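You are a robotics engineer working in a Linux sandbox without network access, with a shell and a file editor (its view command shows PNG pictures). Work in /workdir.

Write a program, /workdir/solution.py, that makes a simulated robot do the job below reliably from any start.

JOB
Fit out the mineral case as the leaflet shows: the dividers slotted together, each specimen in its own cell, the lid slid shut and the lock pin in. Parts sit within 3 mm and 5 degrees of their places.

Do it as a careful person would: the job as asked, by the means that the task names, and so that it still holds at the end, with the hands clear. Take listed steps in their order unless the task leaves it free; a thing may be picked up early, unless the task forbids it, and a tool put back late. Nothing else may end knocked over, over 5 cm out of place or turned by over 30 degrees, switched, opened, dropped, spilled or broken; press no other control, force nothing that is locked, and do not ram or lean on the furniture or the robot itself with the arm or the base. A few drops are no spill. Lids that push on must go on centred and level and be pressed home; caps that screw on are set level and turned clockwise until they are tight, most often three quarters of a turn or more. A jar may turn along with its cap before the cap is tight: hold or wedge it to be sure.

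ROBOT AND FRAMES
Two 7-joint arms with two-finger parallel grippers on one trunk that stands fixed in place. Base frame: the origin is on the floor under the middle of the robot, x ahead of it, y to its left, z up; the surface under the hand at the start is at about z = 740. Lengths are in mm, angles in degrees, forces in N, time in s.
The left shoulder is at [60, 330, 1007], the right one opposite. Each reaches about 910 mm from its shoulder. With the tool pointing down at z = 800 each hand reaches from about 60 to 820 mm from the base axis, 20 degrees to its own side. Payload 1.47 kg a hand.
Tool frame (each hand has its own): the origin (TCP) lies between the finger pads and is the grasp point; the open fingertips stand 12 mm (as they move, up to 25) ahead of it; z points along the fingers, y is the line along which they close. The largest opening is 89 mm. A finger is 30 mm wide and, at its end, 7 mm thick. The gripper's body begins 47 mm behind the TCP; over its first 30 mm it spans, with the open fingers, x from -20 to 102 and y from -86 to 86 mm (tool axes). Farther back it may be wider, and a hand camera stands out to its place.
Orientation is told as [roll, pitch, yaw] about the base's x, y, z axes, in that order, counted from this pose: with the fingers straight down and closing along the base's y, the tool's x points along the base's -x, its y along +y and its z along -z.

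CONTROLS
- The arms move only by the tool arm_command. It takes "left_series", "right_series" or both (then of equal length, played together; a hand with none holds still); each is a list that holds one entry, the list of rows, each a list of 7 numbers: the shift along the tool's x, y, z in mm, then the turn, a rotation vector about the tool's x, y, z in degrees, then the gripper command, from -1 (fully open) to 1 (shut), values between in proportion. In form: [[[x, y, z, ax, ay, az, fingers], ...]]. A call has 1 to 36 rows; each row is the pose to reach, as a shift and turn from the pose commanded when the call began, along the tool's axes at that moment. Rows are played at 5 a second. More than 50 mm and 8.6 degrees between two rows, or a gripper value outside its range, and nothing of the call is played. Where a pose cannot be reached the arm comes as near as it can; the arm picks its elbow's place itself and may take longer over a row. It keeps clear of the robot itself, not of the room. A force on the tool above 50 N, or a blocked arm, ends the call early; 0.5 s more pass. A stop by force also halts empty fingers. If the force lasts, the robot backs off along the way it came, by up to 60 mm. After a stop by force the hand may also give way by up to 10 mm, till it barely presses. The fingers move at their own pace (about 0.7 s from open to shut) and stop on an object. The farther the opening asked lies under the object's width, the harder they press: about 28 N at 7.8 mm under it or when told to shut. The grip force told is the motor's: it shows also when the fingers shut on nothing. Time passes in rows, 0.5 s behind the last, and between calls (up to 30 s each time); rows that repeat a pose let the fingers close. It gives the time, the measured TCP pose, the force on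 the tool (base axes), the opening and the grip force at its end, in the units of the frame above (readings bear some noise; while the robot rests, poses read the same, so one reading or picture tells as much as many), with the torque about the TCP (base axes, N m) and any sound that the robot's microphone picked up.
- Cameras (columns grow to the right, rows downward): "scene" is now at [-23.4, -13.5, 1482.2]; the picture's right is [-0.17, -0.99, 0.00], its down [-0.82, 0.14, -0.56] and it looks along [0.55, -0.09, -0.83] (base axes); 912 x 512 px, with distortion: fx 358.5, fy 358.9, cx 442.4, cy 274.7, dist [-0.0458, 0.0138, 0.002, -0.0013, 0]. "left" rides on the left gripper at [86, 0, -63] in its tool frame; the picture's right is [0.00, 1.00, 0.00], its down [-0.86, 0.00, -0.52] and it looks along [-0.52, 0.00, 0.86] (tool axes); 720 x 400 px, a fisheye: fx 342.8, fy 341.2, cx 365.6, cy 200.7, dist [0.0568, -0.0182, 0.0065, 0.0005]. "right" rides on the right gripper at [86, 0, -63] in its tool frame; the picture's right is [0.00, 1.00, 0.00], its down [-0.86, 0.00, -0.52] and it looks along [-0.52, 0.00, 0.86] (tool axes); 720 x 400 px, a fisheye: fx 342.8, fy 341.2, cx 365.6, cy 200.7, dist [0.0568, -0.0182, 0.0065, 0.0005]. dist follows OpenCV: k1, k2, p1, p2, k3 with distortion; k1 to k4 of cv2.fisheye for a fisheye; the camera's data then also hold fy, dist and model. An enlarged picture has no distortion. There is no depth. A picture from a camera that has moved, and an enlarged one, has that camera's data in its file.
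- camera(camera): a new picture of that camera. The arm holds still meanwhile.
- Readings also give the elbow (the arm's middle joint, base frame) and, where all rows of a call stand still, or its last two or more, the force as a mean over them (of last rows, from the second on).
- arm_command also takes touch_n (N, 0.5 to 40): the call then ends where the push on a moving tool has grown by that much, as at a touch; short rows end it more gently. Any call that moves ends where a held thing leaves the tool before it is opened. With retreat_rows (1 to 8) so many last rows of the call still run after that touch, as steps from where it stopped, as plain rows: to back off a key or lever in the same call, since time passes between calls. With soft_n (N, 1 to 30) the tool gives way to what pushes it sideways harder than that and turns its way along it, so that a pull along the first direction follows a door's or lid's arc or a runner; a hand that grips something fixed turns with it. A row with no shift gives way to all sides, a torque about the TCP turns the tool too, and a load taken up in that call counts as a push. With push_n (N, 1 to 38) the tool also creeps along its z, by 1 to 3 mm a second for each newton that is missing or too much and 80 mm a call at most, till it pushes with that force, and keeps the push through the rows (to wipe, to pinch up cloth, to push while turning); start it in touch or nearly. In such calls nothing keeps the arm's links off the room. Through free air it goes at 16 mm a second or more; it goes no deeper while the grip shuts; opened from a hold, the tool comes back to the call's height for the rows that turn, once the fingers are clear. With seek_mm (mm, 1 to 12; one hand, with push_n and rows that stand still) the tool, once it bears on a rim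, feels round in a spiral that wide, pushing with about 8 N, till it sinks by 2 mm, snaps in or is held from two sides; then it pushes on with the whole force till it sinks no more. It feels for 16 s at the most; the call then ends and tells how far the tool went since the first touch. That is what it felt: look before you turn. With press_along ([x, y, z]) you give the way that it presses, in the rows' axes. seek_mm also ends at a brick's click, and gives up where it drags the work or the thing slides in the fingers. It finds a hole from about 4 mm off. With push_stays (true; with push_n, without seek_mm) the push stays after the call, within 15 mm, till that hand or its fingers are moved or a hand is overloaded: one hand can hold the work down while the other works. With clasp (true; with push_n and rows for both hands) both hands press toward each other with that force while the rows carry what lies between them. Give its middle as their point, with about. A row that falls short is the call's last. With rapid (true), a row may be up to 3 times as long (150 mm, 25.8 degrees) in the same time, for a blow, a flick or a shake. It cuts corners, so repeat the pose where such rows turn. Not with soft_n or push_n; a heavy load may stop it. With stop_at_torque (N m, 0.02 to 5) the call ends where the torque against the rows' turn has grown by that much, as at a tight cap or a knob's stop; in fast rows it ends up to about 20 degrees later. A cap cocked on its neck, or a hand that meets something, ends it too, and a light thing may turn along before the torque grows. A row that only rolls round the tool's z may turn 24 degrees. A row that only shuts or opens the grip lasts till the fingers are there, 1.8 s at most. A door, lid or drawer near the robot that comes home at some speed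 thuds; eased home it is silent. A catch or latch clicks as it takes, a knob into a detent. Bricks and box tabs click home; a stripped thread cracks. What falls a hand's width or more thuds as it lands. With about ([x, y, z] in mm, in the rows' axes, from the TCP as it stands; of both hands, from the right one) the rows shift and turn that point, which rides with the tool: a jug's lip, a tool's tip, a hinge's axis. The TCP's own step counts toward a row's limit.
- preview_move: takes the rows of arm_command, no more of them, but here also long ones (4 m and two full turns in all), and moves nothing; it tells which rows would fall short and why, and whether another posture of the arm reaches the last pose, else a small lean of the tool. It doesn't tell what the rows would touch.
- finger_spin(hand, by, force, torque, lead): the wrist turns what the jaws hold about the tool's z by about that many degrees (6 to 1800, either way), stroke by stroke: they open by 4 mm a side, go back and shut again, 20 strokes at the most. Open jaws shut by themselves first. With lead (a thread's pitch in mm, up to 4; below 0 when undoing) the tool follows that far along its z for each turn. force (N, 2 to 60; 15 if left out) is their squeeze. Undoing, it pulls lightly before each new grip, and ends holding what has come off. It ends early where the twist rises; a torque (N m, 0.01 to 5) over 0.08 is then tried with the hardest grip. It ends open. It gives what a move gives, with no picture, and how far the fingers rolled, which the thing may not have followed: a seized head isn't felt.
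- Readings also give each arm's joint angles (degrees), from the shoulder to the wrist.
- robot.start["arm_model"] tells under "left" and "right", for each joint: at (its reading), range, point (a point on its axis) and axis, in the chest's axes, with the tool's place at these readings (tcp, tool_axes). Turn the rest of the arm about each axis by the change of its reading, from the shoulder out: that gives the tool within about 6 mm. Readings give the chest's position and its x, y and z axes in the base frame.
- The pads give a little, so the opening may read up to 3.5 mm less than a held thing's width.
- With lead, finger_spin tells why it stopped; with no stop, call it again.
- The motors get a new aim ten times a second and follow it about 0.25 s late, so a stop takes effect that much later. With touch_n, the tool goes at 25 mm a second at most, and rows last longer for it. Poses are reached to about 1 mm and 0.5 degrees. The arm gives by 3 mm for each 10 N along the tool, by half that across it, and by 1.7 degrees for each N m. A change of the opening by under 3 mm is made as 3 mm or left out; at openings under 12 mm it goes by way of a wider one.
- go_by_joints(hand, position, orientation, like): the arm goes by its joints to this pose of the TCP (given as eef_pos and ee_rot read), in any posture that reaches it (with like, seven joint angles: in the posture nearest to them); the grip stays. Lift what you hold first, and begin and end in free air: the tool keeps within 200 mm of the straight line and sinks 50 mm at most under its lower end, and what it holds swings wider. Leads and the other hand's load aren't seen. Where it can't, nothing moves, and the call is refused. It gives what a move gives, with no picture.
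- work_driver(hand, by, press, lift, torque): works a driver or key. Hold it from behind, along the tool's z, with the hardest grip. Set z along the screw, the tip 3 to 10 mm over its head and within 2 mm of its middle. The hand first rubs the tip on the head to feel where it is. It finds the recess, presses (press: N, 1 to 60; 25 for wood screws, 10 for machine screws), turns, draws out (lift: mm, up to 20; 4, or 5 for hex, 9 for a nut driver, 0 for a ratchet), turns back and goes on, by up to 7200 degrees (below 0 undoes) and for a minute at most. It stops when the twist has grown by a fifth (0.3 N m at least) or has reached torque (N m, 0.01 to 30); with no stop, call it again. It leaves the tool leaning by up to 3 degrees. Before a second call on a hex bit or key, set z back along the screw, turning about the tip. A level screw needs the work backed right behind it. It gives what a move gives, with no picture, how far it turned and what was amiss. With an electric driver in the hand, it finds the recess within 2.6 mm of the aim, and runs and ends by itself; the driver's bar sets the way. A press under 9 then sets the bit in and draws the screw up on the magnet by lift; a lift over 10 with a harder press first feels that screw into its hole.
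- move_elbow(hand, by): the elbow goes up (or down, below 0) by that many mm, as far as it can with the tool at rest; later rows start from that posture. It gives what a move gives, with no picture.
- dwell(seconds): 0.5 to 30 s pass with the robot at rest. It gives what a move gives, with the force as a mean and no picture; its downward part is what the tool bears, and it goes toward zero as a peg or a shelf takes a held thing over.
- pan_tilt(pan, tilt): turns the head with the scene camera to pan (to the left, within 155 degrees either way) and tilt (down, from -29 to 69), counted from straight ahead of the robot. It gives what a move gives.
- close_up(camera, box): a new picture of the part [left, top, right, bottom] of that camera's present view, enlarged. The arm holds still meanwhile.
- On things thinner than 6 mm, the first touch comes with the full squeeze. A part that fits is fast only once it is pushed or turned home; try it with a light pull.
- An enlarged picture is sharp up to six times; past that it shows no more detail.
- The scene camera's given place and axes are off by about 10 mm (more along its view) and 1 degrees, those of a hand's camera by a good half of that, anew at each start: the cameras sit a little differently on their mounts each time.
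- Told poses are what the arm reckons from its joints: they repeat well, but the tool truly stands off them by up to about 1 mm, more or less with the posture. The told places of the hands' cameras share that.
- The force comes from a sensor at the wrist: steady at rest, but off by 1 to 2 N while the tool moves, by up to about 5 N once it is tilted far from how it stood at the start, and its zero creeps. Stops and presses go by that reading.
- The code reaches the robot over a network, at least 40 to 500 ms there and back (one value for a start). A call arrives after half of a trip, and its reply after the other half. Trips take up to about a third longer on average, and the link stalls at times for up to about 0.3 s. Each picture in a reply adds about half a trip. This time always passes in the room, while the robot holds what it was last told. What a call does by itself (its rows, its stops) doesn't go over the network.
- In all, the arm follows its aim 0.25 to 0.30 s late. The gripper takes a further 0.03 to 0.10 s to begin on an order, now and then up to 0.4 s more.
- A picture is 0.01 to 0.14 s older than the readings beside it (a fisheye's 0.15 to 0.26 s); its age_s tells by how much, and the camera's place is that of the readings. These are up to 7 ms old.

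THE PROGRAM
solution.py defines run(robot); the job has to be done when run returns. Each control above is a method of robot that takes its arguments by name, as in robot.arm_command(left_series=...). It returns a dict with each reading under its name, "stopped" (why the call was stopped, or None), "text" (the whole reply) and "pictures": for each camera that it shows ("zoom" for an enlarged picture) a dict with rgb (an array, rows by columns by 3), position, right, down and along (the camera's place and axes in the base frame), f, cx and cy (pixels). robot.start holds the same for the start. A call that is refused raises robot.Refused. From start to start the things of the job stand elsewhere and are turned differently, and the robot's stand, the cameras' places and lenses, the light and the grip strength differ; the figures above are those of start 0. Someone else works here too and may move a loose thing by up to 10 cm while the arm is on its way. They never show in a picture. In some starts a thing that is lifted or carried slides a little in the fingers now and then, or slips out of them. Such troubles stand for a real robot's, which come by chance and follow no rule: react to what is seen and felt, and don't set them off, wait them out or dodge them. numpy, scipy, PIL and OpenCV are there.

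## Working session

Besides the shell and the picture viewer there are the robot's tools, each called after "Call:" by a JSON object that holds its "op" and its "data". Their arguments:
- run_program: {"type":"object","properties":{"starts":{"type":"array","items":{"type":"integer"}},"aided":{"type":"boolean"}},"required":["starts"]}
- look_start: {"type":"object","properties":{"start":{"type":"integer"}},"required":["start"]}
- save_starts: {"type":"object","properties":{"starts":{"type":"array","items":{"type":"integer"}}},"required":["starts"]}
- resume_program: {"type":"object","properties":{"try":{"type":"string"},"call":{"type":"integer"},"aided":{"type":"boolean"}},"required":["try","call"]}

Start 0 reads:
clock: 0.0
left_eef_pos: [434.5, 159.4, 1002.7]
left_ee_rot: [0.1, 0.1, 0.1]
left_force: [0.0, 0.0, 0.0]
left_torque: [0.0, 0.0, 0.0]
left_finger_gap: 88.9
left_gripper_force: 0.1
left_joint angles: [39.5, -12.6, -13.7, 123.9, -3.2, 68.5, -152.7]
left_elbow: [57.1, 349.1, 1304.0]
right_eef_pos: [416.8, -201.1, 1061.4]
right_ee_rot: [0.0, 0.0, 0.1]
right_force: [0.0, 0.0, 0.0]
right_torque: [0.0, 0.0, 0.0]
right_finger_gap: 88.9
right_gripper_force: 0.1
right_joint angles: [80.5, -31.7, -46.6, 119.9, -22.6, 83.6, -138.9]
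right_elbow: [76.8, -458.0, 1275.0]
chest position: [0.2, 0.1, 1007.2]
chest axes: [[1.0, 0.0004, 0.0], [-0.0004, 1.0, 0.0], [0.0, 0.0, 1.0]]
head pan, tilt: [-9.7, 55.8]
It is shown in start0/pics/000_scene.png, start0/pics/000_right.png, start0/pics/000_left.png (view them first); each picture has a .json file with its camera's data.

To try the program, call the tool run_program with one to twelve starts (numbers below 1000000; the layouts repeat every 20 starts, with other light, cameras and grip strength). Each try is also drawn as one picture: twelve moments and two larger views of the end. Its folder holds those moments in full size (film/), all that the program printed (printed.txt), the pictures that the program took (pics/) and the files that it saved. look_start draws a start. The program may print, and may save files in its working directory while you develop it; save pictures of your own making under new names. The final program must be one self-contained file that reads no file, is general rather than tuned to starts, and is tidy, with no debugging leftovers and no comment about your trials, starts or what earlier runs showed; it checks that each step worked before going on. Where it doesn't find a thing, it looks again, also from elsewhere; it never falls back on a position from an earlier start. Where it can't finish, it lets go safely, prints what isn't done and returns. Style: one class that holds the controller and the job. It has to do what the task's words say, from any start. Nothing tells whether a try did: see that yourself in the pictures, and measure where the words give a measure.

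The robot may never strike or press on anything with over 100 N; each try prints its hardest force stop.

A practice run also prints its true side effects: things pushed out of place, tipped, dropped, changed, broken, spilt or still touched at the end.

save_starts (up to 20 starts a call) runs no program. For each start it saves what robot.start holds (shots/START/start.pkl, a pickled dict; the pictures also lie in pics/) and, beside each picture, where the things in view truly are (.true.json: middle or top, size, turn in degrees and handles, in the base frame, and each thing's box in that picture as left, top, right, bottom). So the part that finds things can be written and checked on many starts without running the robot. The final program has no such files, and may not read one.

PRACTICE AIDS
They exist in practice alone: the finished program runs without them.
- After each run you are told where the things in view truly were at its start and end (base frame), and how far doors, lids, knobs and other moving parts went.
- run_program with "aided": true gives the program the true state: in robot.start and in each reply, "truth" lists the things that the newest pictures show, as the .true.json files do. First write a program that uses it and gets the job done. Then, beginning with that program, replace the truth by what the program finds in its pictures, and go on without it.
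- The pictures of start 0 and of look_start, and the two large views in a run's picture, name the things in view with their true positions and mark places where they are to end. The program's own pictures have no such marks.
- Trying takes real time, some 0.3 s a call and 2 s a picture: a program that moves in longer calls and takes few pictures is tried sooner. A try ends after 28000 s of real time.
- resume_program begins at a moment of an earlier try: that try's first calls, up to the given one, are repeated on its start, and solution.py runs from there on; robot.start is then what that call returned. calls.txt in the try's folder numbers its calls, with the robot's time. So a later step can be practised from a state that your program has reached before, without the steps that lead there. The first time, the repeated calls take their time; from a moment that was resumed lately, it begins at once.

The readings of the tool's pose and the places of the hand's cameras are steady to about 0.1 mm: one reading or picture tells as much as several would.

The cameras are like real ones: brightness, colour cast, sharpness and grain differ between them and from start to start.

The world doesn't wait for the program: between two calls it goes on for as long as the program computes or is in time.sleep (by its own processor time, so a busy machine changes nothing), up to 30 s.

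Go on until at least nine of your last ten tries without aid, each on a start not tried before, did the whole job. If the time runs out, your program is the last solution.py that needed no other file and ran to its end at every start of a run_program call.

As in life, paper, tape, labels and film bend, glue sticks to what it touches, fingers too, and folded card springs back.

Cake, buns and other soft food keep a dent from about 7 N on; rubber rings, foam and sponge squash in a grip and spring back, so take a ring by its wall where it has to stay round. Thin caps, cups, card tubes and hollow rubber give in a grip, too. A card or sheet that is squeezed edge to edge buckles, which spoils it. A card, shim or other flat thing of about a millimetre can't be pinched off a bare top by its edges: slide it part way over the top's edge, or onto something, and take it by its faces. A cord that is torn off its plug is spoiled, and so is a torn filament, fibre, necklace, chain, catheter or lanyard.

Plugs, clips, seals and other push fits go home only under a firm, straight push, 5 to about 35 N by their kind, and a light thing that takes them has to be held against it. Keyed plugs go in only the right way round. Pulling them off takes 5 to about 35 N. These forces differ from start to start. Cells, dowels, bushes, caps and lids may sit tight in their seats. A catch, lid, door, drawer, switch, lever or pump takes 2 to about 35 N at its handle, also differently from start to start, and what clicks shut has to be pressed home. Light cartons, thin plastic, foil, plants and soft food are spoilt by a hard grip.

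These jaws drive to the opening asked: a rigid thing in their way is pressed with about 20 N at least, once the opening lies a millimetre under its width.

```bash
cd /workdir; ls -laR . | head -50; cat start0/pics/*.json; nproc; free -g; python3 -V
```

```text
.:
total 16
drwxr-xr-x  4 agent agent 4096 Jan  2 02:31 .
drwxr-xr-x 22 root  root  4096 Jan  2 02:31 ..
drwxr-xr-x  2 agent agent 4096 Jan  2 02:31 pics
drwxr-xr-x  3 agent agent 4096 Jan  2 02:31 start0

./pics:
total 8
drwxr-xr-x 2 agent agent 4096 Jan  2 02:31 .
drwxr-xr-x 4 agent agent 4096 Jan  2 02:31 ..

./start0:
total 12
drwxr-xr-x 3 agent agent 4096 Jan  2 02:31 .
drwxr-xr-x 4 agent agent 4096 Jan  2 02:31 ..
drwxr-xr-x 2 agent agent 4096 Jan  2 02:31 pics

./start0/pics:
total 1440
drwxr-xr-x 2 agent agent   4096 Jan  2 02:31 .
drwxr-xr-x 3 agent agent   4096 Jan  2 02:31 ..
-rw-r--r-- 1 agent agent    267 Jan  1  1970 000_left.json
-rw-r--r-- 1 agent agent 415754 Jan  1  1970 000_left.png
-rw-r--r-- 1 agent agent    270 Jan  1  1970 000_right.json
-rw-r--r-- 1 agent agent 429449 Jan  1  1970 000_right.png
-rw-r--r-- 1 agent agent    275 Jan  1  1970 000_scene.json
-rw-r--r-- 1 agent agent 605715 Jan  1  1970 000_scene.png
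{"position": [348.3, 159.2, 1065.8], "right": [-0.0029, 1.0, 0.0022], "down": [0.8572, 0.0012, 0.515], "along": [0.515, 0.0034, -0.8572], "f": 342.8, "cx": 365.6, "cy": 200.7, "fy": 341.2, "dist": [0.0568, -0.0182, 0.0065, 0.0005], "model": "fisheye", "age_s": 0.188}{"position": [330.0, -202.3, 1123.9], "right": [-0.0019, 1.0, 0.0008], "down": [0.8561, 0.0012, 0.5167], "along": [0.5167, 0.0017, -0.8561], "f": 342.8, "cx": 365.6, "cy": 200.7, "fy": 341.2, "dist": [0.0568, -0.0182, 0.0065, 0.0005], "model": "fisheye", "age_s": 0.213}{"position": [-23.4, -13.5, 1482.2], "right": [-0.1686, -0.9857, 0.0], "down": [-0.8152, 0.1395, -0.5621], "along": [0.5541, -0.0948, -0.8271], "f": 358.5, "cx": 442.4, "cy": 274.7, "fy": 358.9, "dist": [-0.0458, 0.0138, 0.002, -0.0013, 0], "model": "radial", "age_s": 0.043}2
               total        used        free      shared  buff/cache   available
Mem:               3           0           3           0           0           3
Swap:              0           0           0
Python 3.13.15
```

View /workdir/start0/pics/000_scene.png

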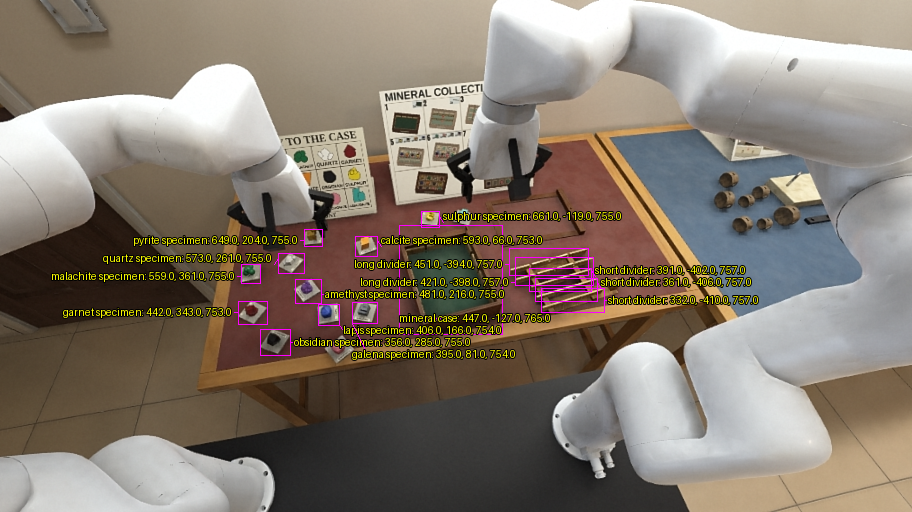

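View /workdir/start0/pics/000_right.png

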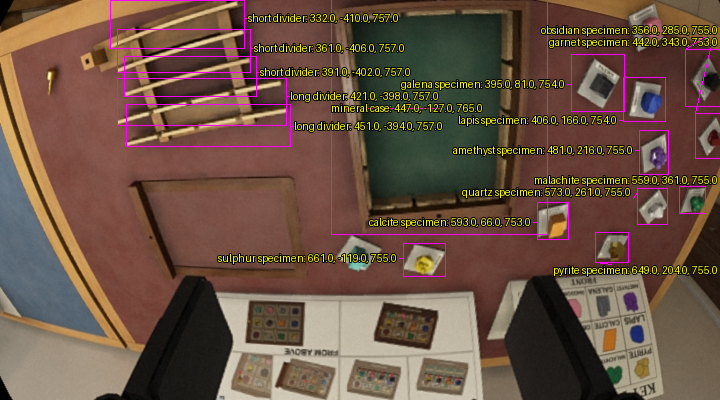

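View /workdir/start0/pics/000_left.png

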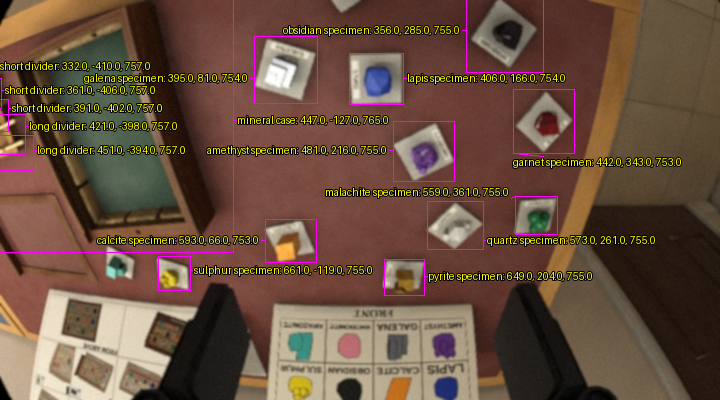

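Call:
{"op": "save_starts", "data": {"starts": [0,1,2,3,4,5,6,7,8,9,10,11,12,13,14,15,16,17,18,19]}}

```text
shots/0: start.pkl, pics/000_scene.true.json, pics/000_right.true.json, pics/000_left.true.json
shots/1: start.pkl, pics/000_scene.true.json, pics/000_right.true.json, pics/000_left.true.json
shots/2: start.pkl, pics/000_scene.true.json, pics/000_right.true.json, pics/000_left.true.json
shots/3: start.pkl, pics/000_scene.true.json, pics/000_right.true.json, pics/000_left.true.json
shots/4: start.pkl, pics/000_scene.true.json, pics/000_right.true.json, pics/000_left.true.json
shots/5: start.pkl, pics/000_scene.true.json, pics/000_right.true.json, pics/000_left.true.json
shots/6: start.pkl, pics/000_scene.true.json, pics/000_right.true.json, pics/000_left.true.json
shots/7: start.pkl, pics/000_scene.true.json, pics/000_right.true.json, pics/000_left.true.json
shots/8: start.pkl, pics/000_scene.true.json, pics/000_right.true.json, pics/000_left.true.json
shots/9: start.pkl, pics/000_scene.true.json, pics/000_right.true.json, pics/000_left.true.json
shots/10: start.pkl, pics/000_scene.true.json, pics/000_right.true.json, pics/000_left.true.json
shots/11: start.pkl, pics/000_scene.true.json, pics/000_right.true.json, pics/000_left.true.json
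shots/12: start.pkl, pics/000_scene.true.json, pics/000_right.true.json, pics/000_left.true.json
shots/13: start.pkl, pics/000_scene.true.json, pics/000_right.true.json, pics/000_left.true.json
shots/14: start.pkl, pics/000_scene.true.json, pics/000_right.true.json, pics/000_left.true.json
shots/15: start.pkl, pics/000_scene.true.json, pics/000_right.true.json, pics/000_left.true.json
shots/16: start.pkl, pics/000_scene.true.json, pics/000_right.true.json, pics/000_left.true.json
shots/17: start.pkl, pics/000_scene.true.json, pics/000_right.true.json, pics/000_left.true.json
shots/18: start.pkl, pics/000_scene.true.json, pics/000_right.true.json, pics/000_left.true.json
shots/19: start.pkl, pics/000_scene.true.json, pics/000_right.true.json, pics/000_left.true.json
```

Call:
{"op": "look_start", "data": {"start": 1}}

```text
clock: 0.0
left_eef_pos: [421.6, 190.8, 1049.3]
left_ee_rot: [0.0, 0.0, 0.0]
left_force: [0.0, 0.0, 0.0]
left_torque: [0.0, 0.0, 0.0]
left_finger_gap: 88.8
left_gripper_force: 0.1
left_joint angles: [38.8, -18.5, -15.1, 121.5, -4.9, 76.5, -154.5]
left_elbow: [33.0, 369.0, 1301.0]
right_eef_pos: [411.4, -212.2, 1078.9]
right_ee_rot: [0.0, 0.0, 0.0]
right_force: [0.0, 0.0, 0.0]
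right_torque: [0.0, 0.0, 0.0]
right_finger_gap: 88.8
right_gripper_force: 0.0
right_joint angles: [79.0, -33.3, -44.7, 118.3, -22.8, 87.0, -139.4]
right_elbow: [71.9, -463.8, 1272.0]
chest position: [-0.1, -0.3, 1007.0]
chest axes: [[1.0, 0.0004, 0.0], [-0.0004, 1.0, 0.0], [0.0, 0.0, 1.0]]
head pan, tilt: [-6.7, 51.3]
pictures: runs/002_start1/pics/000_scene.png, runs/002_start1/pics/000_right.png, runs/002_start1/pics/000_left.png
```

```bash
cd /workdir; ls shots/0 shots/0/pics; for c in scene right left; do cat shots/0/pics/000_$c.true.json; echo; done; python3 -c "
import pickle
d=pickle.load(open('shots/0/start.pkl','rb'))
for k,v in d.items():
    if k=='pictures':
        for c,p in v.items(): print(c,{a:(b if a!='rgb' else b.shape) for a,b in p.items()})
    else: print(k,':',v)
"; pip list 2>/dev/null
```

```text
shots/0:
pics
start.pkl

shots/0/pics:
000_left.json
000_left.png
000_left.true.json
000_right.json
000_right.png
000_right.true.json
000_scene.json
000_scene.png
000_scene.true.json
{"time_s": 0.0, "things": [{"name": "mineral case", "centre": [447.0, -127.0, 765.0], "size": [245.0, 184.0, 51.0], "yaw": 6.0, "tilt": 0, "foot_top_z": [740.0, 791.0], "box": [399, 225, 502, 334]}, {"name": "short divider", "centre": [332.0, -410.0, 757.0], "size": [164.0, 4.0, 20.0], "yaw": -82.0, "tilt": 0, "foot_top_z": [747.0, 767.0], "box": [541, 288, 604, 312]}, {"name": "short divider", "centre": [361.0, -406.0, 757.0], "size": [164.0, 4.0, 20.0], "yaw": -82.0, "tilt": 0, "foot_top_z": [747.0, 767.0], "box": [535, 278, 597, 301]}, {"name": "short divider", "centre": [391.0, -402.0, 757.0], "size": [164.0, 4.0, 20.0], "yaw": -82.0, "tilt": 0, "foot_top_z": [747.0, 767.0], "box": [529, 268, 591, 291]}, {"name": "long divider", "centre": [421.0, -398.0, 757.0], "size":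 [218.0, 4.0, 20.0], "yaw": -82.0, "tilt": 0, "foot_top_z": [747.0, 767.0], "box": [515, 257, 593, 285]}, {"name": "long divider", "centre": [451.0, -394.0, 757.0], "size": [218.0, 4.0, 20.0], "yaw": -82.0, "tilt": 0, "foot_top_z": [747.0, 767.0], "box": [509, 248, 588, 275]}, {"name": "pyrite specimen", "centre": [649.0, 204.0, 755.0], "size": [47.0, 47.0, 30.0], "yaw": -4.0, "tilt": 0, "foot_top_z": [740.0, 770.0], "box": [304, 229, 322, 246]}, {"name": "malachite specimen", "centre": [559.0, 361.0, 755.0], "size": [47.0, 47.0, 29.0], "yaw": -85.0, "tilt": 0, "foot_top_z": [740.0, 769.0], "box": [241, 264, 260, 283]}, {"name": "quartz specimen", "centre": [573.0, 261.0, 755.0], "size": [47.0, 47.0, 31.0], "yaw": -38.0, "tilt": 0, "foot_top_z": [740.0, 771.0], "box": [278, 253, 304, 273]}, {"name": "garnet specimen", "centre": [442.0, 343.0, 753.0], "size": [47.0, 47.0, 27.0], "yaw": 145.0, "tilt": 0, "foot_top_z": [740.0, 767.0], "box": [238, 301, 267, 324]}, {"name": "lapis specimen", "centre": [406.0, 166.0, 754.0], "size": [47.0, 47.0, 28.0], "yaw": 2.0, "tilt": 0, "foot_top_z": [740.0, 768.0], "box": [318, 304, 339, 325]}, {"name": "calcite specimen", "centre": [593.0, 66.0, 753.0], "size": [47.0, 47.0, 26.0], "yaw": -76.0, "tilt": 0, "foot_top_z": [740.0, 766.0], "box": [355, 236, 377, 256]}, {"name": "obsidian specimen", "centre": [356.0, 285.0, 755.0], "size": [47.0, 47.0, 30.0], "yaw": 60.0, "tilt": 0, "foot_top_z": [740.0, 770.0], "box": [260, 329, 290, 355]}, {"name": "sulphur specimen", "centre": [661.0, -119.0, 755.0], "size": [47.0, 47.0, 30.0], "yaw": 163.0, "tilt": 0, "foot_top_z": [740.0, 770.0], "box": [421, 211, 439, 227]}, {"name": "amethyst specimen", "centre": [481.0, 216.0, 755.0], "size": [47.0, 47.0, 29.0], "yaw": -150.0, "tilt": 0, "foot_top_z":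 [740.0, 769.0], "box": [295, 279, 321, 303]}, {"name": "galena specimen", "centre": [395.0, 81.0, 754.0], "size": [47.0, 47.0, 29.0], "yaw": -110.0, "tilt": 0, "foot_top_z": [740.0, 769.0], "box": [352, 302, 377, 323]}]}
{"time_s": 0.0, "things": [{"name": "mineral case", "centre": [447.0, -127.0, 765.0], "size": [245.0, 184.0, 51.0], "yaw": 6.0, "tilt": 0, "foot_top_z": [740.0, 791.0], "box": [331, -12, 547, 234]}, {"name": "short divider", "centre": [332.0, -410.0, 757.0], "size": [164.0, 4.0, 20.0], "yaw": -82.0, "tilt": 0, "foot_top_z": [747.0, 767.0], "box": [110, 0, 244, 48]}, {"name": "short divider", "centre": [361.0, -406.0, 757.0], "size": [164.0, 4.0, 20.0], "yaw": -82.0, "tilt": 0, "foot_top_z": [747.0, 767.0], "box": [117, 29, 250, 72]}, {"name": "short divider", "centre": [391.0, -402.0, 757.0], "size": [164.0, 4.0, 20.0], "yaw": -82.0, "tilt": 0, "foot_top_z": [747.0, 767.0], "box": [124, 56, 256, 96]}, {"name": "long divider", "centre": [421.0, -398.0, 757.0], "size": [218.0, 4.0, 20.0], "yaw": -82.0, "tilt": 0, "foot_top_z": [747.0, 767.0], "box": [117, 78, 286, 125]}, {"name": "long divider", "centre": [451.0, -394.0, 757.0], "size": [218.0, 4.0, 20.0], "yaw": -82.0, "tilt": 0, "foot_top_z": [747.0, 767.0], "box": [126, 104, 290, 146]}, {"name": "pyrite specimen", "centre": [649.0, 204.0, 755.0], "size": [47.0, 47.0, 30.0], "yaw": -4.0, "tilt": 0, "foot_top_z": [740.0, 770.0], "box": [595, 232, 628, 262]}, {"name": "malachite specimen", "centre": [559.0, 361.0, 755.0], "size": [47.0, 47.0, 29.0], "yaw": -85.0, "tilt": 0, "foot_top_z": [740.0, 769.0], "box": [679, 186, 705, 213]}, {"name": "quartz specimen", "centre": [573.0, 261.0, 755.0], "size": [47.0, 47.0, 31.0], "yaw": -38.0, "tilt": 0, "foot_top_z": [740.0, 771.0], "box": [637, 188, 667, 224]}, {"name":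 "garnet specimen", "centre": [442.0, 343.0, 753.0], "size": [47.0, 47.0, 27.0], "yaw": 145.0, "tilt": 0, "foot_top_z": [740.0, 767.0], "box": [695, 113, 725, 158]}, {"name": "lapis specimen", "centre": [406.0, 166.0, 754.0], "size": [47.0, 47.0, 28.0], "yaw": 2.0, "tilt": 0, "foot_top_z": [740.0, 768.0], "box": [623, 77, 665, 121]}, {"name": "calcite specimen", "centre": [593.0, 66.0, 753.0], "size": [47.0, 47.0, 26.0], "yaw": -76.0, "tilt": 0, "foot_top_z": [740.0, 766.0], "box": [537, 202, 568, 239]}, {"name": "obsidian specimen", "centre": [356.0, 285.0, 755.0], "size": [47.0, 47.0, 30.0], "yaw": 60.0, "tilt": 0, "foot_top_z": [740.0, 770.0], "box": [685, 49, 725, 106]}, {"name": "sulphur specimen", "centre": [661.0, -119.0, 755.0], "size": [47.0, 47.0, 30.0], "yaw": 163.0, "tilt": 0, "foot_top_z": [740.0, 770.0], "box": [403, 243, 445, 276]}, {"name": "amethyst specimen", "centre": [481.0, 216.0, 755.0], "size": [47.0, 47.0, 29.0], "yaw": -150.0, "tilt": 0, "foot_top_z": [740.0, 769.0], "box": [639, 130, 668, 174]}, {"name": "galena specimen", "centre": [395.0, 81.0, 754.0], "size": [47.0, 47.0, 29.0], "yaw": -110.0, "tilt": 0, "foot_top_z": [740.0, 769.0], "box": [571, 54, 624, 111]}]}
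{"time_s": 0.0, "things": [{"name": "mineral case", "centre": [447.0, -127.0, 765.0], "size": [245.0, 184.0, 51.0], "yaw": 6.0, "tilt": 0, "foot_top_z": [740.0, 791.0], "box": [-4, -16, 233, 252]}, {"name": "short divider", "centre": [332.0, -410.0, 757.0], "size": [164.0, 4.0, 20.0], "yaw": -82.0, "tilt": 0, "foot_top_z": [747.0, 767.0], "box": [-35, 55, -6, 82]}, {"name": "short divider", "centre": [361.0, -406.0, 757.0], "size": [164.0, 4.0, 20.0], "yaw": -82.0, "tilt": 0, "foot_top_z": [747.0, 767.0], "box": [-39, 78, 1, 108]}, {"name": "short divider", "centre": [391.0, -402.0, 757.0], "size": [164.0, 4.0, 20.0], "yaw": -82.0, "tilt": 0, "foot_top_z": [747.0, 767.0], "box": [-42, 99, 8, 131]}, {"name": "long divider", "centre": [421.0, -398.0, 757.0], "size": [218.0, 4.0, 20.0], "yaw": -82.0, "tilt": 0, "foot_top_z": [747.0, 767.0], "box": [-44, 114, 25, 154]}, {"name": "long divider", "centre": [451.0, -394.0, 757.0], "size": [218.0, 4.0, 20.0], "yaw": -82.0, "tilt": 0, "foot_top_z": [747.0, 767.0], "box": [-39, 135, 33, 170]}, {"name": "pyrite specimen", "centre": [649.0, 204.0, 755.0], "size": [47.0, 47.0, 30.0], "yaw": -4.0, "tilt": 0, "foot_top_z": [740.0, 770.0], "box": [384, 259, 424, 295]}, {"name": "malachite specimen", "centre": [559.0, 361.0, 755.0], "size": [47.0, 47.0, 29.0], "yaw": -85.0, "tilt": 0, "foot_top_z": [740.0, 769.0], "box": [515, 196, 557, 234]}, {"name": "quartz specimen", "centre": [573.0, 261.0, 755.0], "size": [47.0, 47.0, 31.0], "yaw": -38.0, "tilt": 0, "foot_top_z": [740.0, 771.0], "box": [427, 201, 483, 249]}, {"name": "garnet specimen", "centre": [442.0, 343.0, 753.0], "size": [47.0, 47.0, 27.0], "yaw": 145.0, "tilt": 0, "foot_top_z": [740.0, 767.0], "box": [513, 89, 574, 153]}, {"name": "lapis specimen", "centre": [406.0, 166.0, 754.0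], "size": [47.0, 47.0, 28.0], "yaw": 2.0, "tilt": 0, "foot_top_z": [740.0, 768.0], "box": [349, 53, 403, 104]}, {"name": "calcite specimen", "centre": [593.0, 66.0, 753.0], "size": [47.0, 47.0, 26.0], "yaw": -76.0, "tilt": 0, "foot_top_z": [740.0, 766.0], "box": [265, 219, 316, 262]}, {"name": "obsidian specimen", "centre": [356.0, 285.0, 755.0], "size": [47.0, 47.0, 30.0], "yaw": 60.0, "tilt": 0, "foot_top_z": [740.0, 770.0], "box": [466, -5, 543, 72]}, {"name": "sulphur specimen", "centre": [661.0, -119.0, 755.0], "size": [47.0, 47.0, 30.0], "yaw": 163.0, "tilt": 0, "foot_top_z": [740.0, 770.0], "box": [158, 256, 190, 290]}, {"name": "amethyst specimen", "centre": [481.0, 216.0, 755.0], "size": [47.0, 47.0, 29.0], "yaw": -150.0, "tilt": 0, "foot_top_z": [740.0, 769.0], "box": [393, 121, 454, 181]}, {"name": "galena specimen", "centre": [395.0, 81.0, 754.0], "size": [47.0, 47.0, 29.0], "yaw": -110.0, "tilt": 0, "foot_top_z": [740.0, 769.0], "box": [254, 36, 317, 103]}]}
stopped : None
text : clock: 0.0
left_eef_pos: [434.5, 159.4, 1002.7]
left_ee_rot: [0.1, 0.1, 0.1]
left_force: [0.0, 0.0, 0.0]
left_torque: [0.0, 0.0, 0.0]
left_finger_gap: 88.9
left_gripper_force: 0.1
left_joint angles: [39.5, -12.6, -13.7, 123.9, -3.2, 68.5, -152.7]
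left_elbow: [57.1, 349.1, 1304.0]
right_eef_pos: [416.8, -201.1, 1061.4]
right_ee_rot: [0.0, 0.0, 0.1]
right_force: [0.0, 0.0, 0.0]
right_torque: [0.0, 0.0, 0.0]
right_finger_gap: 88.9
right_gripper_force: 0.1
right_joint angles: [80.5, -31.7, -46.6, 119.9, -22.6, 83.6, -138.9]
right_elbow: [76.8, -458.0, 1275.0]
chest position: [0.2, 0.1, 1007.2]
chest axes: [[1.0, 0.0004, 0.0], [-0.0004, 1.0, 0.0], [0.0, 0.0, 1.0]]
head pan, tilt: [-9.7, 55.8]
clock : 0.0
left_eef_pos : [434.5, 159.4, 1002.7]
left_ee_rot : [0.1, 0.1, 0.1]
left_force : [0.0, 0.0, 0.0]
left_torque : [0.0, 0.0, 0.0]
left_finger_gap : 88.9
left_gripper_force : 0.1
left_joint angles : [39.5, -12.6, -13.7, 123.9, -3.2, 68.5, -152.7]
left_elbow : [57.1, 349.1, 1304.0]
right_eef_pos : [416.8, -201.1, 1061.4]
right_ee_rot : [0.0, 0.0, 0.1]
right_force : [0.0, 0.0, 0.0]
right_torque : [0.0, 0.0, 0.0]
right_finger_gap : 88.9
right_gripper_force : 0.1
right_joint angles : [80.5, -31.7, -46.6, 119.9, -22.6, 83.6, -138.9]
right_elbow : [76.8, -458.0, 1275.0]
chest position : [0.2, 0.1, 1007.2]
chest axes : [[1.0, 0.0004, 0.0], [-0.0004, 1.0, 0.0], [0.0, 0.0, 1.0]]
head pan, tilt : [-9.7, 55.8]
scene {'position': array([ -23.4,  -13.5, 1482.2]), 'right': array([-0.1686, -0.9857,  0.    ]), 'down': array([-0.8152,  0.1395, -0.5621]), 'along': array([ 0.5541, -0.0948, -0.8271]), 'f': 358.5, 'cx': 442.4, 'cy': 274.7, 'fy': 358.9, 'dist': array([-0.0458,  0.0138,  0.002 , -0.0013,  0.    ]), 'model': 'radial', 'age_s': 0.043, 'rgb': (512, 912, 3)}
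right {'position': array([ 330. , -202.3, 1123.9]), 'right': array([-1.9e-03,  1.0e+00,  8.0e-04]), 'down': array([0.8561, 0.0012, 0.5167]), 'along': array([ 0.5167,  0.0017, -0.8561]), 'f': 342.8, 'cx': 365.6, 'cy': 200.7, 'fy': 341.2, 'dist': array([ 0.0568, -0.0182,  0.0065,  0.0005]), 'model': 'fisheye', 'age_s': 0.213, 'rgb': (400, 720, 3)}
left {'position': array([ 348.3,  159.2, 1065.8]), 'right': array([-0.0029,  1.    ,  0.0022]), 'down': array([0.8572, 0.0012, 0.515 ]), 'along': array([ 0.515 ,  0.0034, -0.8572]), 'f': 342.8, 'cx': 365.6, 'cy': 200.7, 'fy': 341.2, 'dist': array([ 0.0568, -0.0182,  0.0065,  0.0005]), 'model': 'fisheye', 'age_s': 0.188, 'rgb': (400, 720, 3)}
arm_model : {'left': {'at': [39.45, -12.63, -13.73, 123.94, -3.22, 68.46, -152.69], 'range': [[-175.0, 175.0], [-116.0, 118.0], [-175.0, 175.0], [-3.0, 181.0], [-175.0, 175.0], [-95.0, 178.0], [-175.0, 175.0]], 'point': [[60.0, 330.0, 0.0], [60.0, 330.0, 0.0], [10.5, 370.7, 285.9], [56.9, 348.7, 297.1], [367.3, 193.8, 242.7], [367.3, 193.8, 242.7], [434.8, 159.2, 145.6]], 'axis': [[0.0, 0.0, -1.0], [0.6355, 0.7721, 0.0], [0.1688, -0.1389, -0.9758], [0.4384, 0.8973, -0.0519], [-0.8266, 0.4252, 0.3687], [0.4576, 0.8892, 0.0004], [0.0012, -0.0011, 1.0]], 'slides': [False, False, False, False, False, False, False], 'tcp': [434.6, 159.3, -4.2], 'tool_axes': [[-1.0, -0.0014, 0.0012], [-0.0014, 1.0, 0.0011], [-0.0012, 0.0011, -1.0]]}, 'right': {'at': [80.48, -31.7, -46.62, 119.93, -22.64, 83.58, -138.9], 'range': [[-175.0, 175.0], [-116.0, 118.0], [-175.0, 175.0], [-3.0, 181.0], [-175.0, 175.0], [-95.0, 178.0], [-175.0, 175.0]], 'point': [[60.0, -330.0, 0.0], [60.0, -330.0, 0.0], [34.5, -481.9, 249.3], [77.2, -457.9, 268.2], [359.2, -251.2, 301.1], [359.2, -251.2, 301.1], [416.5, -201.2, 204.1]], 'axis':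 [[0.0, 0.0, 1.0], [-0.9862, 0.1654, 0.0], [-0.0869, -0.5183, 0.8508], [-0.575, 0.7235, 0.382], [0.7484, 0.6538, -0.1117], [-0.6579, 0.7531, -0.0006], [0.0005, -0.0003, -1.0]], 'slides': [False, False, False, False, False, False, False], 'tcp': [416.5, -201.2, 54.3], 'tool_axes': [[-1.0, -0.0007, -0.0005], [-0.0006, 1.0, -0.0003], [0.0005, -0.0003, -1.0]]}}
```

View /workdir/runs/002_start1/pics/000_scene.png

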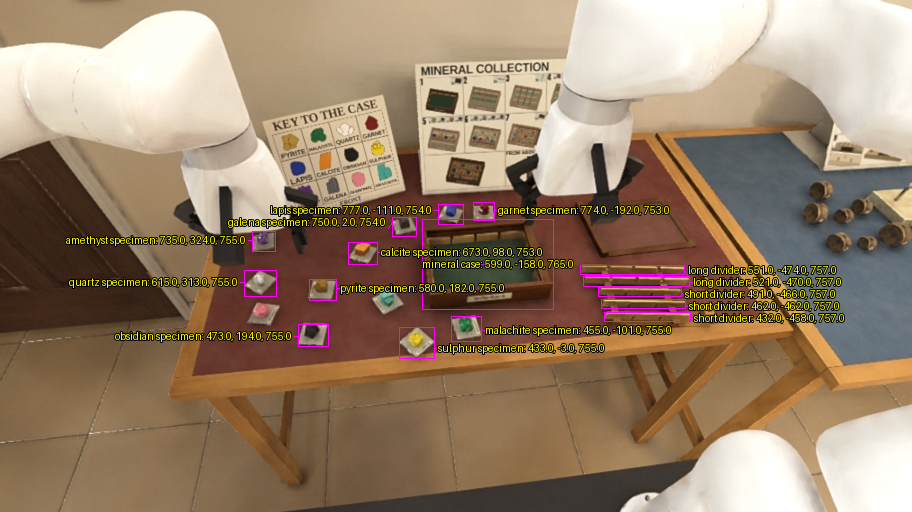

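```bash
cd /workdir; cat > lay.py <<'E'
import json,pickle,numpy as np,cv2
ims=[]
for s in range(20):
    T={}
    for c in ['scene','right','left']:
        for t in json.load(open(f'shots/{s}/pics/000_{c}.true.json'))['things']:
            T[(t['name'],tuple(t['centre']))]=t
    d=pickle.load(open(f'shots/{s}/start.pkl','rb'))
    print(s,d['left_eef_pos'],d['right_eef_pos'],d['chest position'],d['head pan, tilt'])
    for k,t in T.items():
        if 'specimen' not in k[0] and 'divider' not in k[0]: print('   ',t['name'],t['centre'],t['size'],t['yaw'],t['foot_top_z'],{a:b for a,b in t.items() if a not in('name','centre','size','yaw','foot_top_z','box','tilt')})
    print('    div',[(t['name'][0],t['centre'][:2],t['yaw']) for k,t in T.items() if 'divider' in k[0]])
    sp=np.array([t['centre'] for k,t in T.items() if 'specimen' in k[0]])
    print('    spec',len(sp),sp.min(0),sp.max(0))
    ims.append(cv2.imread(f'shots/{s}/pics/000_scene.png'))
for k in range(0,20,4):
    cv2.imwrite(f'pics/m{k}.png',np.vstack([np.hstack(ims[k:k+2]),np.hstack(ims[k+2:k+4])]))
E
python3 lay.py
```

```text
0 [434.5, 159.4, 1002.7] [416.8, -201.1, 1061.4] [0.2, 0.1, 1007.2] [-9.7, 55.8]
    mineral case [447.0, -127.0, 765.0] [245.0, 184.0, 51.0] 6.0 [740.0, 791.0] {}
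    div [('s', [332.0, -410.0], -82.0), ('s', [361.0, -406.0], -82.0), ('s', [391.0, -402.0], -82.0), ('l', [421.0, -398.0], -82.0), ('l', [451.0, -394.0], -82.0)]
    spec 10 [ 356. -119.  753.] [661. 361. 755.]
1 [421.6, 190.8, 1049.3] [411.4, -212.2, 1078.9] [-0.1, -0.3, 1007.0] [-6.7, 51.3]
    mineral case [599.0, -158.0, 765.0] [245.0, 184.0, 51.0] -90.0 [740.0, 791.0] {}
    div [('s', [432.0, -458.0], -98.0), ('s', [462.0, -462.0], -98.0), ('s', [491.0, -466.0], -98.0), ('l', [521.0, -470.0], -98.0), ('l', [551.0, -474.0], -98.0)]
    spec 10 [ 433. -192.  753.] [777. 324. 755.]
2 [363.7, 145.2, 1089.2] [412.0, -209.6, 1067.0] [-0.1, 0.0, 1007.1] [-9.4, 53.6]
    mineral case [574.0, -147.0, 765.0] [245.0, 184.0, 51.0] -8.0 [740.0, 791.0] {}
    div [('s', [438.0, -431.0], -88.0), ('s', [468.0, -430.0], -88.0), ('s', [498.0, -429.0], -88.0), ('l', [528.0, -428.0], -88.0), ('l', [558.0, -427.0], -88.0)]
    spec 10 [423.   5. 753.] [739. 367. 755.]
3 [503.2, 5.9, 1047.0] [459.8, -446.4, 1008.1] [-0.0, -0.0, 1006.9] [-10.9, 58.7]
    mineral case [434.0, -239.0, 765.0] [245.0, 184.0, 51.0] -85.0 [740.0, 791.0] {}
    div [('s', [286.0, -504.0], -94.0), ('s', [315.0, -506.0], -94.0), ('s', [345.0, -508.0], -94.0), ('l', [375.0, -510.0], -94.0), ('l', [405.0, -512.0], -94.0)]
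    spec 10 [ 263. -355.  753.] [586. 301. 755.]
4 [370.9, 127.2, 1071.7] [396.7, -238.8, 1058.3] [0.1, 0.2, 1007.0] [-12.2, 58.8]
    mineral case [403.0, -202.0, 765.0] [245.0, 184.0, 51.0] -102.0 [740.0, 791.0] {}
    div [('s', [287.0, -451.0], -101.0), ('s', [317.0, -457.0], -101.0), ('s', [346.0, -462.0], -101.0), ('l', [376.0, -468.0], -101.0), ('l', [405.0, -474.0], -101.0)]
    spec 10 [ 311. -104.  753.] [634. 317. 755.]
5 [447.9, 117.7, 1016.5] [426.7, -179.4, 1011.4] [0.2, 0.0, 1007.0] [-11.1, 55.2]
    mineral case [495.0, -158.0, 765.0] [245.0, 184.0, 51.0] -90.0 [740.0, 791.0] {}
    div [('s', [340.0, -445.0], -90.0), ('s', [370.0, -445.0], -90.0), ('s', [400.0, -445.0], -90.0), ('l', [430.0, -445.0], -90.0), ('l', [460.0, -445.0], -90.0)]
    spec 10 [ 339. -140.  753.] [637. 327. 755.]
6 [448.4, 115.2, 1044.8] [479.3, -237.3, 1014.4] [0.1, -0.1, 1006.8] [-12.4, 55.3]
    mineral case [503.0, -223.0, 765.0] [245.0, 184.0, 51.0] -90.0 [740.0, 791.0] {}
    div [('s', [314.0, -504.0], -85.0), ('s', [343.0, -501.0], -85.0), ('s', [373.0, -499.0], -85.0), ('l', [403.0, -496.0], -85.0), ('l', [433.0, -493.0], -85.0)]
    spec 10 [ 336. -200.  753.] [616. 268. 755.]
7 [497.2, 88.0, 998.4] [271.5, -670.2, 1073.2] [-0.0, 0.3, 1007.0] [-7.0, 55.3]
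    mineral case [545.0, -262.0, 765.0] [245.0, 184.0, 51.0] -27.0 [740.0, 791.0] {}
    div [('s', [394.0, -527.0], -94.0), ('s', [424.0, -530.0], -94.0), ('s', [454.0, -532.0], -94.0), ('l', [484.0, -534.0], -94.0), ('l', [514.0, -536.0], -94.0)]
    spec 10 [ 332. -205.  753.] [638. 286. 755.]
8 [372.8, 120.5, 1081.6] [426.5, -247.6, 1004.7] [-0.1, -0.1, 1006.9] [-0.9, 53.7]
    mineral case [536.0, -159.0, 765.0] [245.0, 184.0, 51.0] -87.0 [740.0, 791.0] {}
    div [('s', [390.0, -427.0], -103.0), ('s', [419.0, -434.0], -103.0), ('s', [448.0, -441.0], -103.0), ('l', [477.0, -447.0], -103.0), ('l', [507.0, -454.0], -103.0)]
    spec 10 [ 389. -135.  753.] [696. 339. 755.]
9 [390.5, 24.9, 1095.1] [441.7, -463.8, 995.8] [-0.1, 0.2, 1007.0] [-10.0, 58.4]
    mineral case [469.0, -219.0, 765.0] [245.0, 184.0, 51.0] -90.0 [740.0, 791.0] {}
    div [('s', [264.0, -481.0], -91.0), ('s', [294.0, -481.0], -91.0), ('s', [324.0, -482.0], -91.0), ('l', [354.0, -483.0], -91.0), ('l', [384.0, -483.0], -91.0)]
    spec 10 [ 277. -296.  753.] [629. 315. 755.]
10 [449.4, 111.0, 1051.2] [462.0, -387.6, 1008.1] [-0.1, -0.2, 1006.9] [-6.4, 51.9]
    mineral case [697.0, -208.0, 765.0] [245.0, 184.0, 51.0] 112.0 [740.0, 791.0] {}
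    div [('s', [448.0, -505.0], -104.0), ('s', [477.0, -512.0], -104.0), ('s', [506.0, -519.0], -104.0), ('l', [535.0, -527.0], -104.0), ('l', [564.0, -534.0], -104.0)]
    spec 10 [ 412. -224.  753.] [741. 291. 755.]
11 [449.2, 111.2, 1009.0] [412.6, -210.2, 1054.4] [-0.1, -0.0, 1007.1] [-2.0, 58.7]
    mineral case [449.0, -150.0, 765.0] [245.0, 184.0, 51.0] -87.0 [740.0, 791.0] {}
    div [('s', [290.0, -445.0], -90.0), ('s', [320.0, -445.0], -90.0), ('s', [350.0, -445.0], -90.0), ('l', [380.0, -445.0], -90.0), ('l', [410.0, -445.0], -90.0)]
    spec 10 [287. -50. 753.] [595. 372. 755.]
12 [458.0, 63.6, 994.0] [463.7, -442.6, 1040.9] [-0.2, -0.1, 1007.1] [-18.1, 56.2]
    mineral case [542.0, -240.0, 765.0] [245.0, 184.0, 51.0] -177.0 [740.0, 791.0] {}
    div [('s', [322.0, -477.0], -88.0), ('s', [352.0, -476.0], -88.0), ('s', [382.0, -475.0], -88.0), ('l', [412.0, -474.0], -88.0), ('l', [442.0, -473.0], -88.0)]
    spec 10 [ 321. -119.  753.] [604. 235. 755.]
13 [403.1, 228.6, 1052.8] [443.6, -217.8, 1094.1] [0.1, 0.3, 1007.1] [-14.0, 52.8]
    mineral case [599.0, -166.0, 765.0] [245.0, 184.0, 51.0] 165.0 [740.0, 791.0] {}
    div [('s', [402.0, -444.0], -89.0), ('s', [432.0, -443.0], -89.0), ('s', [462.0, -442.0], -89.0), ('l', [492.0, -441.0], -89.0), ('l', [522.0, -441.0], -89.0)]
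    spec 10 [415. -38. 753.] [818. 364. 755.]
14 [474.5, 208.3, 1001.8] [481.6, -270.9, 986.8] [0.1, -0.0, 1007.1] [-12.2, 42.7]
    mineral case [591.0, -205.0, 765.0] [245.0, 184.0, 51.0] -91.0 [740.0, 791.0] {}
    div [('s', [440.0, -461.0], -91.0), ('s', [470.0, -462.0], -91.0), ('s', [500.0, -462.0], -91.0), ('l', [530.0, -463.0], -91.0), ('l', [560.0, -464.0], -91.0)]
    spec 10 [ 436. -245.  753.] [743. 326. 755.]
15 [439.6, 144.3, 1041.3] [393.7, -243.0, 1095.7] [-0.1, -0.1, 1007.1] [-6.7, 58.0]
    mineral case [455.0, -66.0, 765.0] [245.0, 184.0, 51.0] -88.0 [740.0, 791.0] {}
    div [('s', [272.0, -388.0], -92.0), ('s', [302.0, -390.0], -92.0), ('s', [332.0, -391.0], -92.0), ('l', [362.0, -392.0], -92.0), ('l', [392.0, -393.0], -92.0)]
    spec 10 [ 261. -165.  753.] [614. 415. 755.]
16 [441.1, 141.3, 1065.0] [419.0, -195.4, 1090.9] [-0.0, -0.3, 1007.1] [4.9, 53.0]
    mineral case [544.0, -114.0, 765.0] [245.0, 184.0, 51.0] -179.0 [740.0, 791.0] {}
    div [('s', [429.0, -333.0], -91.0), ('s', [459.0, -334.0], -91.0), ('s', [489.0, -334.0], -91.0), ('l', [519.0, -335.0], -91.0), ('l', [549.0, -335.0], -91.0)]
    spec 10 [455. -35. 753.] [746. 482. 755.]
17 [436.2, 157.2, 1032.6] [394.1, -242.8, 1055.0] [0.0, -0.1, 1007.1] [-15.4, 55.9]
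    mineral case [493.0, -201.0, 765.0] [245.0, 184.0, 51.0] -95.0 [740.0, 791.0] {}
    div [('s', [326.0, -496.0], -87.0), ('s', [356.0, -494.0], -87.0), ('s', [386.0, -492.0], -87.0), ('l', [416.0, -491.0], -87.0), ('l', [446.0, -489.0], -87.0)]
    spec 10 [ 350. -182.  753.] [670. 322. 755.]
18 [441.9, 138.4, 998.5] [391.3, -246.1, 1062.3] [-0.0, 0.2, 1007.0] [-8.8, 55.3]
    mineral case [529.0, -209.0, 765.0] [245.0, 184.0, 51.0] -85.0 [740.0, 791.0] {}
    div [('s', [352.0, -523.0], -88.0), ('s', [382.0, -522.0], -88.0), ('s', [412.0, -521.0], -88.0), ('l', [442.0, -520.0], -88.0), ('l', [472.0, -519.0], -88.0)]
    spec 10 [ 322. -292.  753.] [625. 301. 755.]
19 [404.4, 224.5, 1089.0] [382.8, -82.5, 1062.7] [-0.1, -0.2, 1007.2] [-3.2, 58.6]
    mineral case [364.0, -158.0, 765.0] [245.0, 184.0, 51.0] -179.0 [740.0, 791.0] {}
    div [('s', [291.0, -377.0], -92.0), ('s', [321.0, -378.0], -92.0), ('s', [351.0, -379.0], -92.0), ('l', [381.0, -380.0], -92.0), ('l', [411.0, -381.0], -92.0)]
    spec 10 [320.  -9. 753.] [615. 415. 755.]
```

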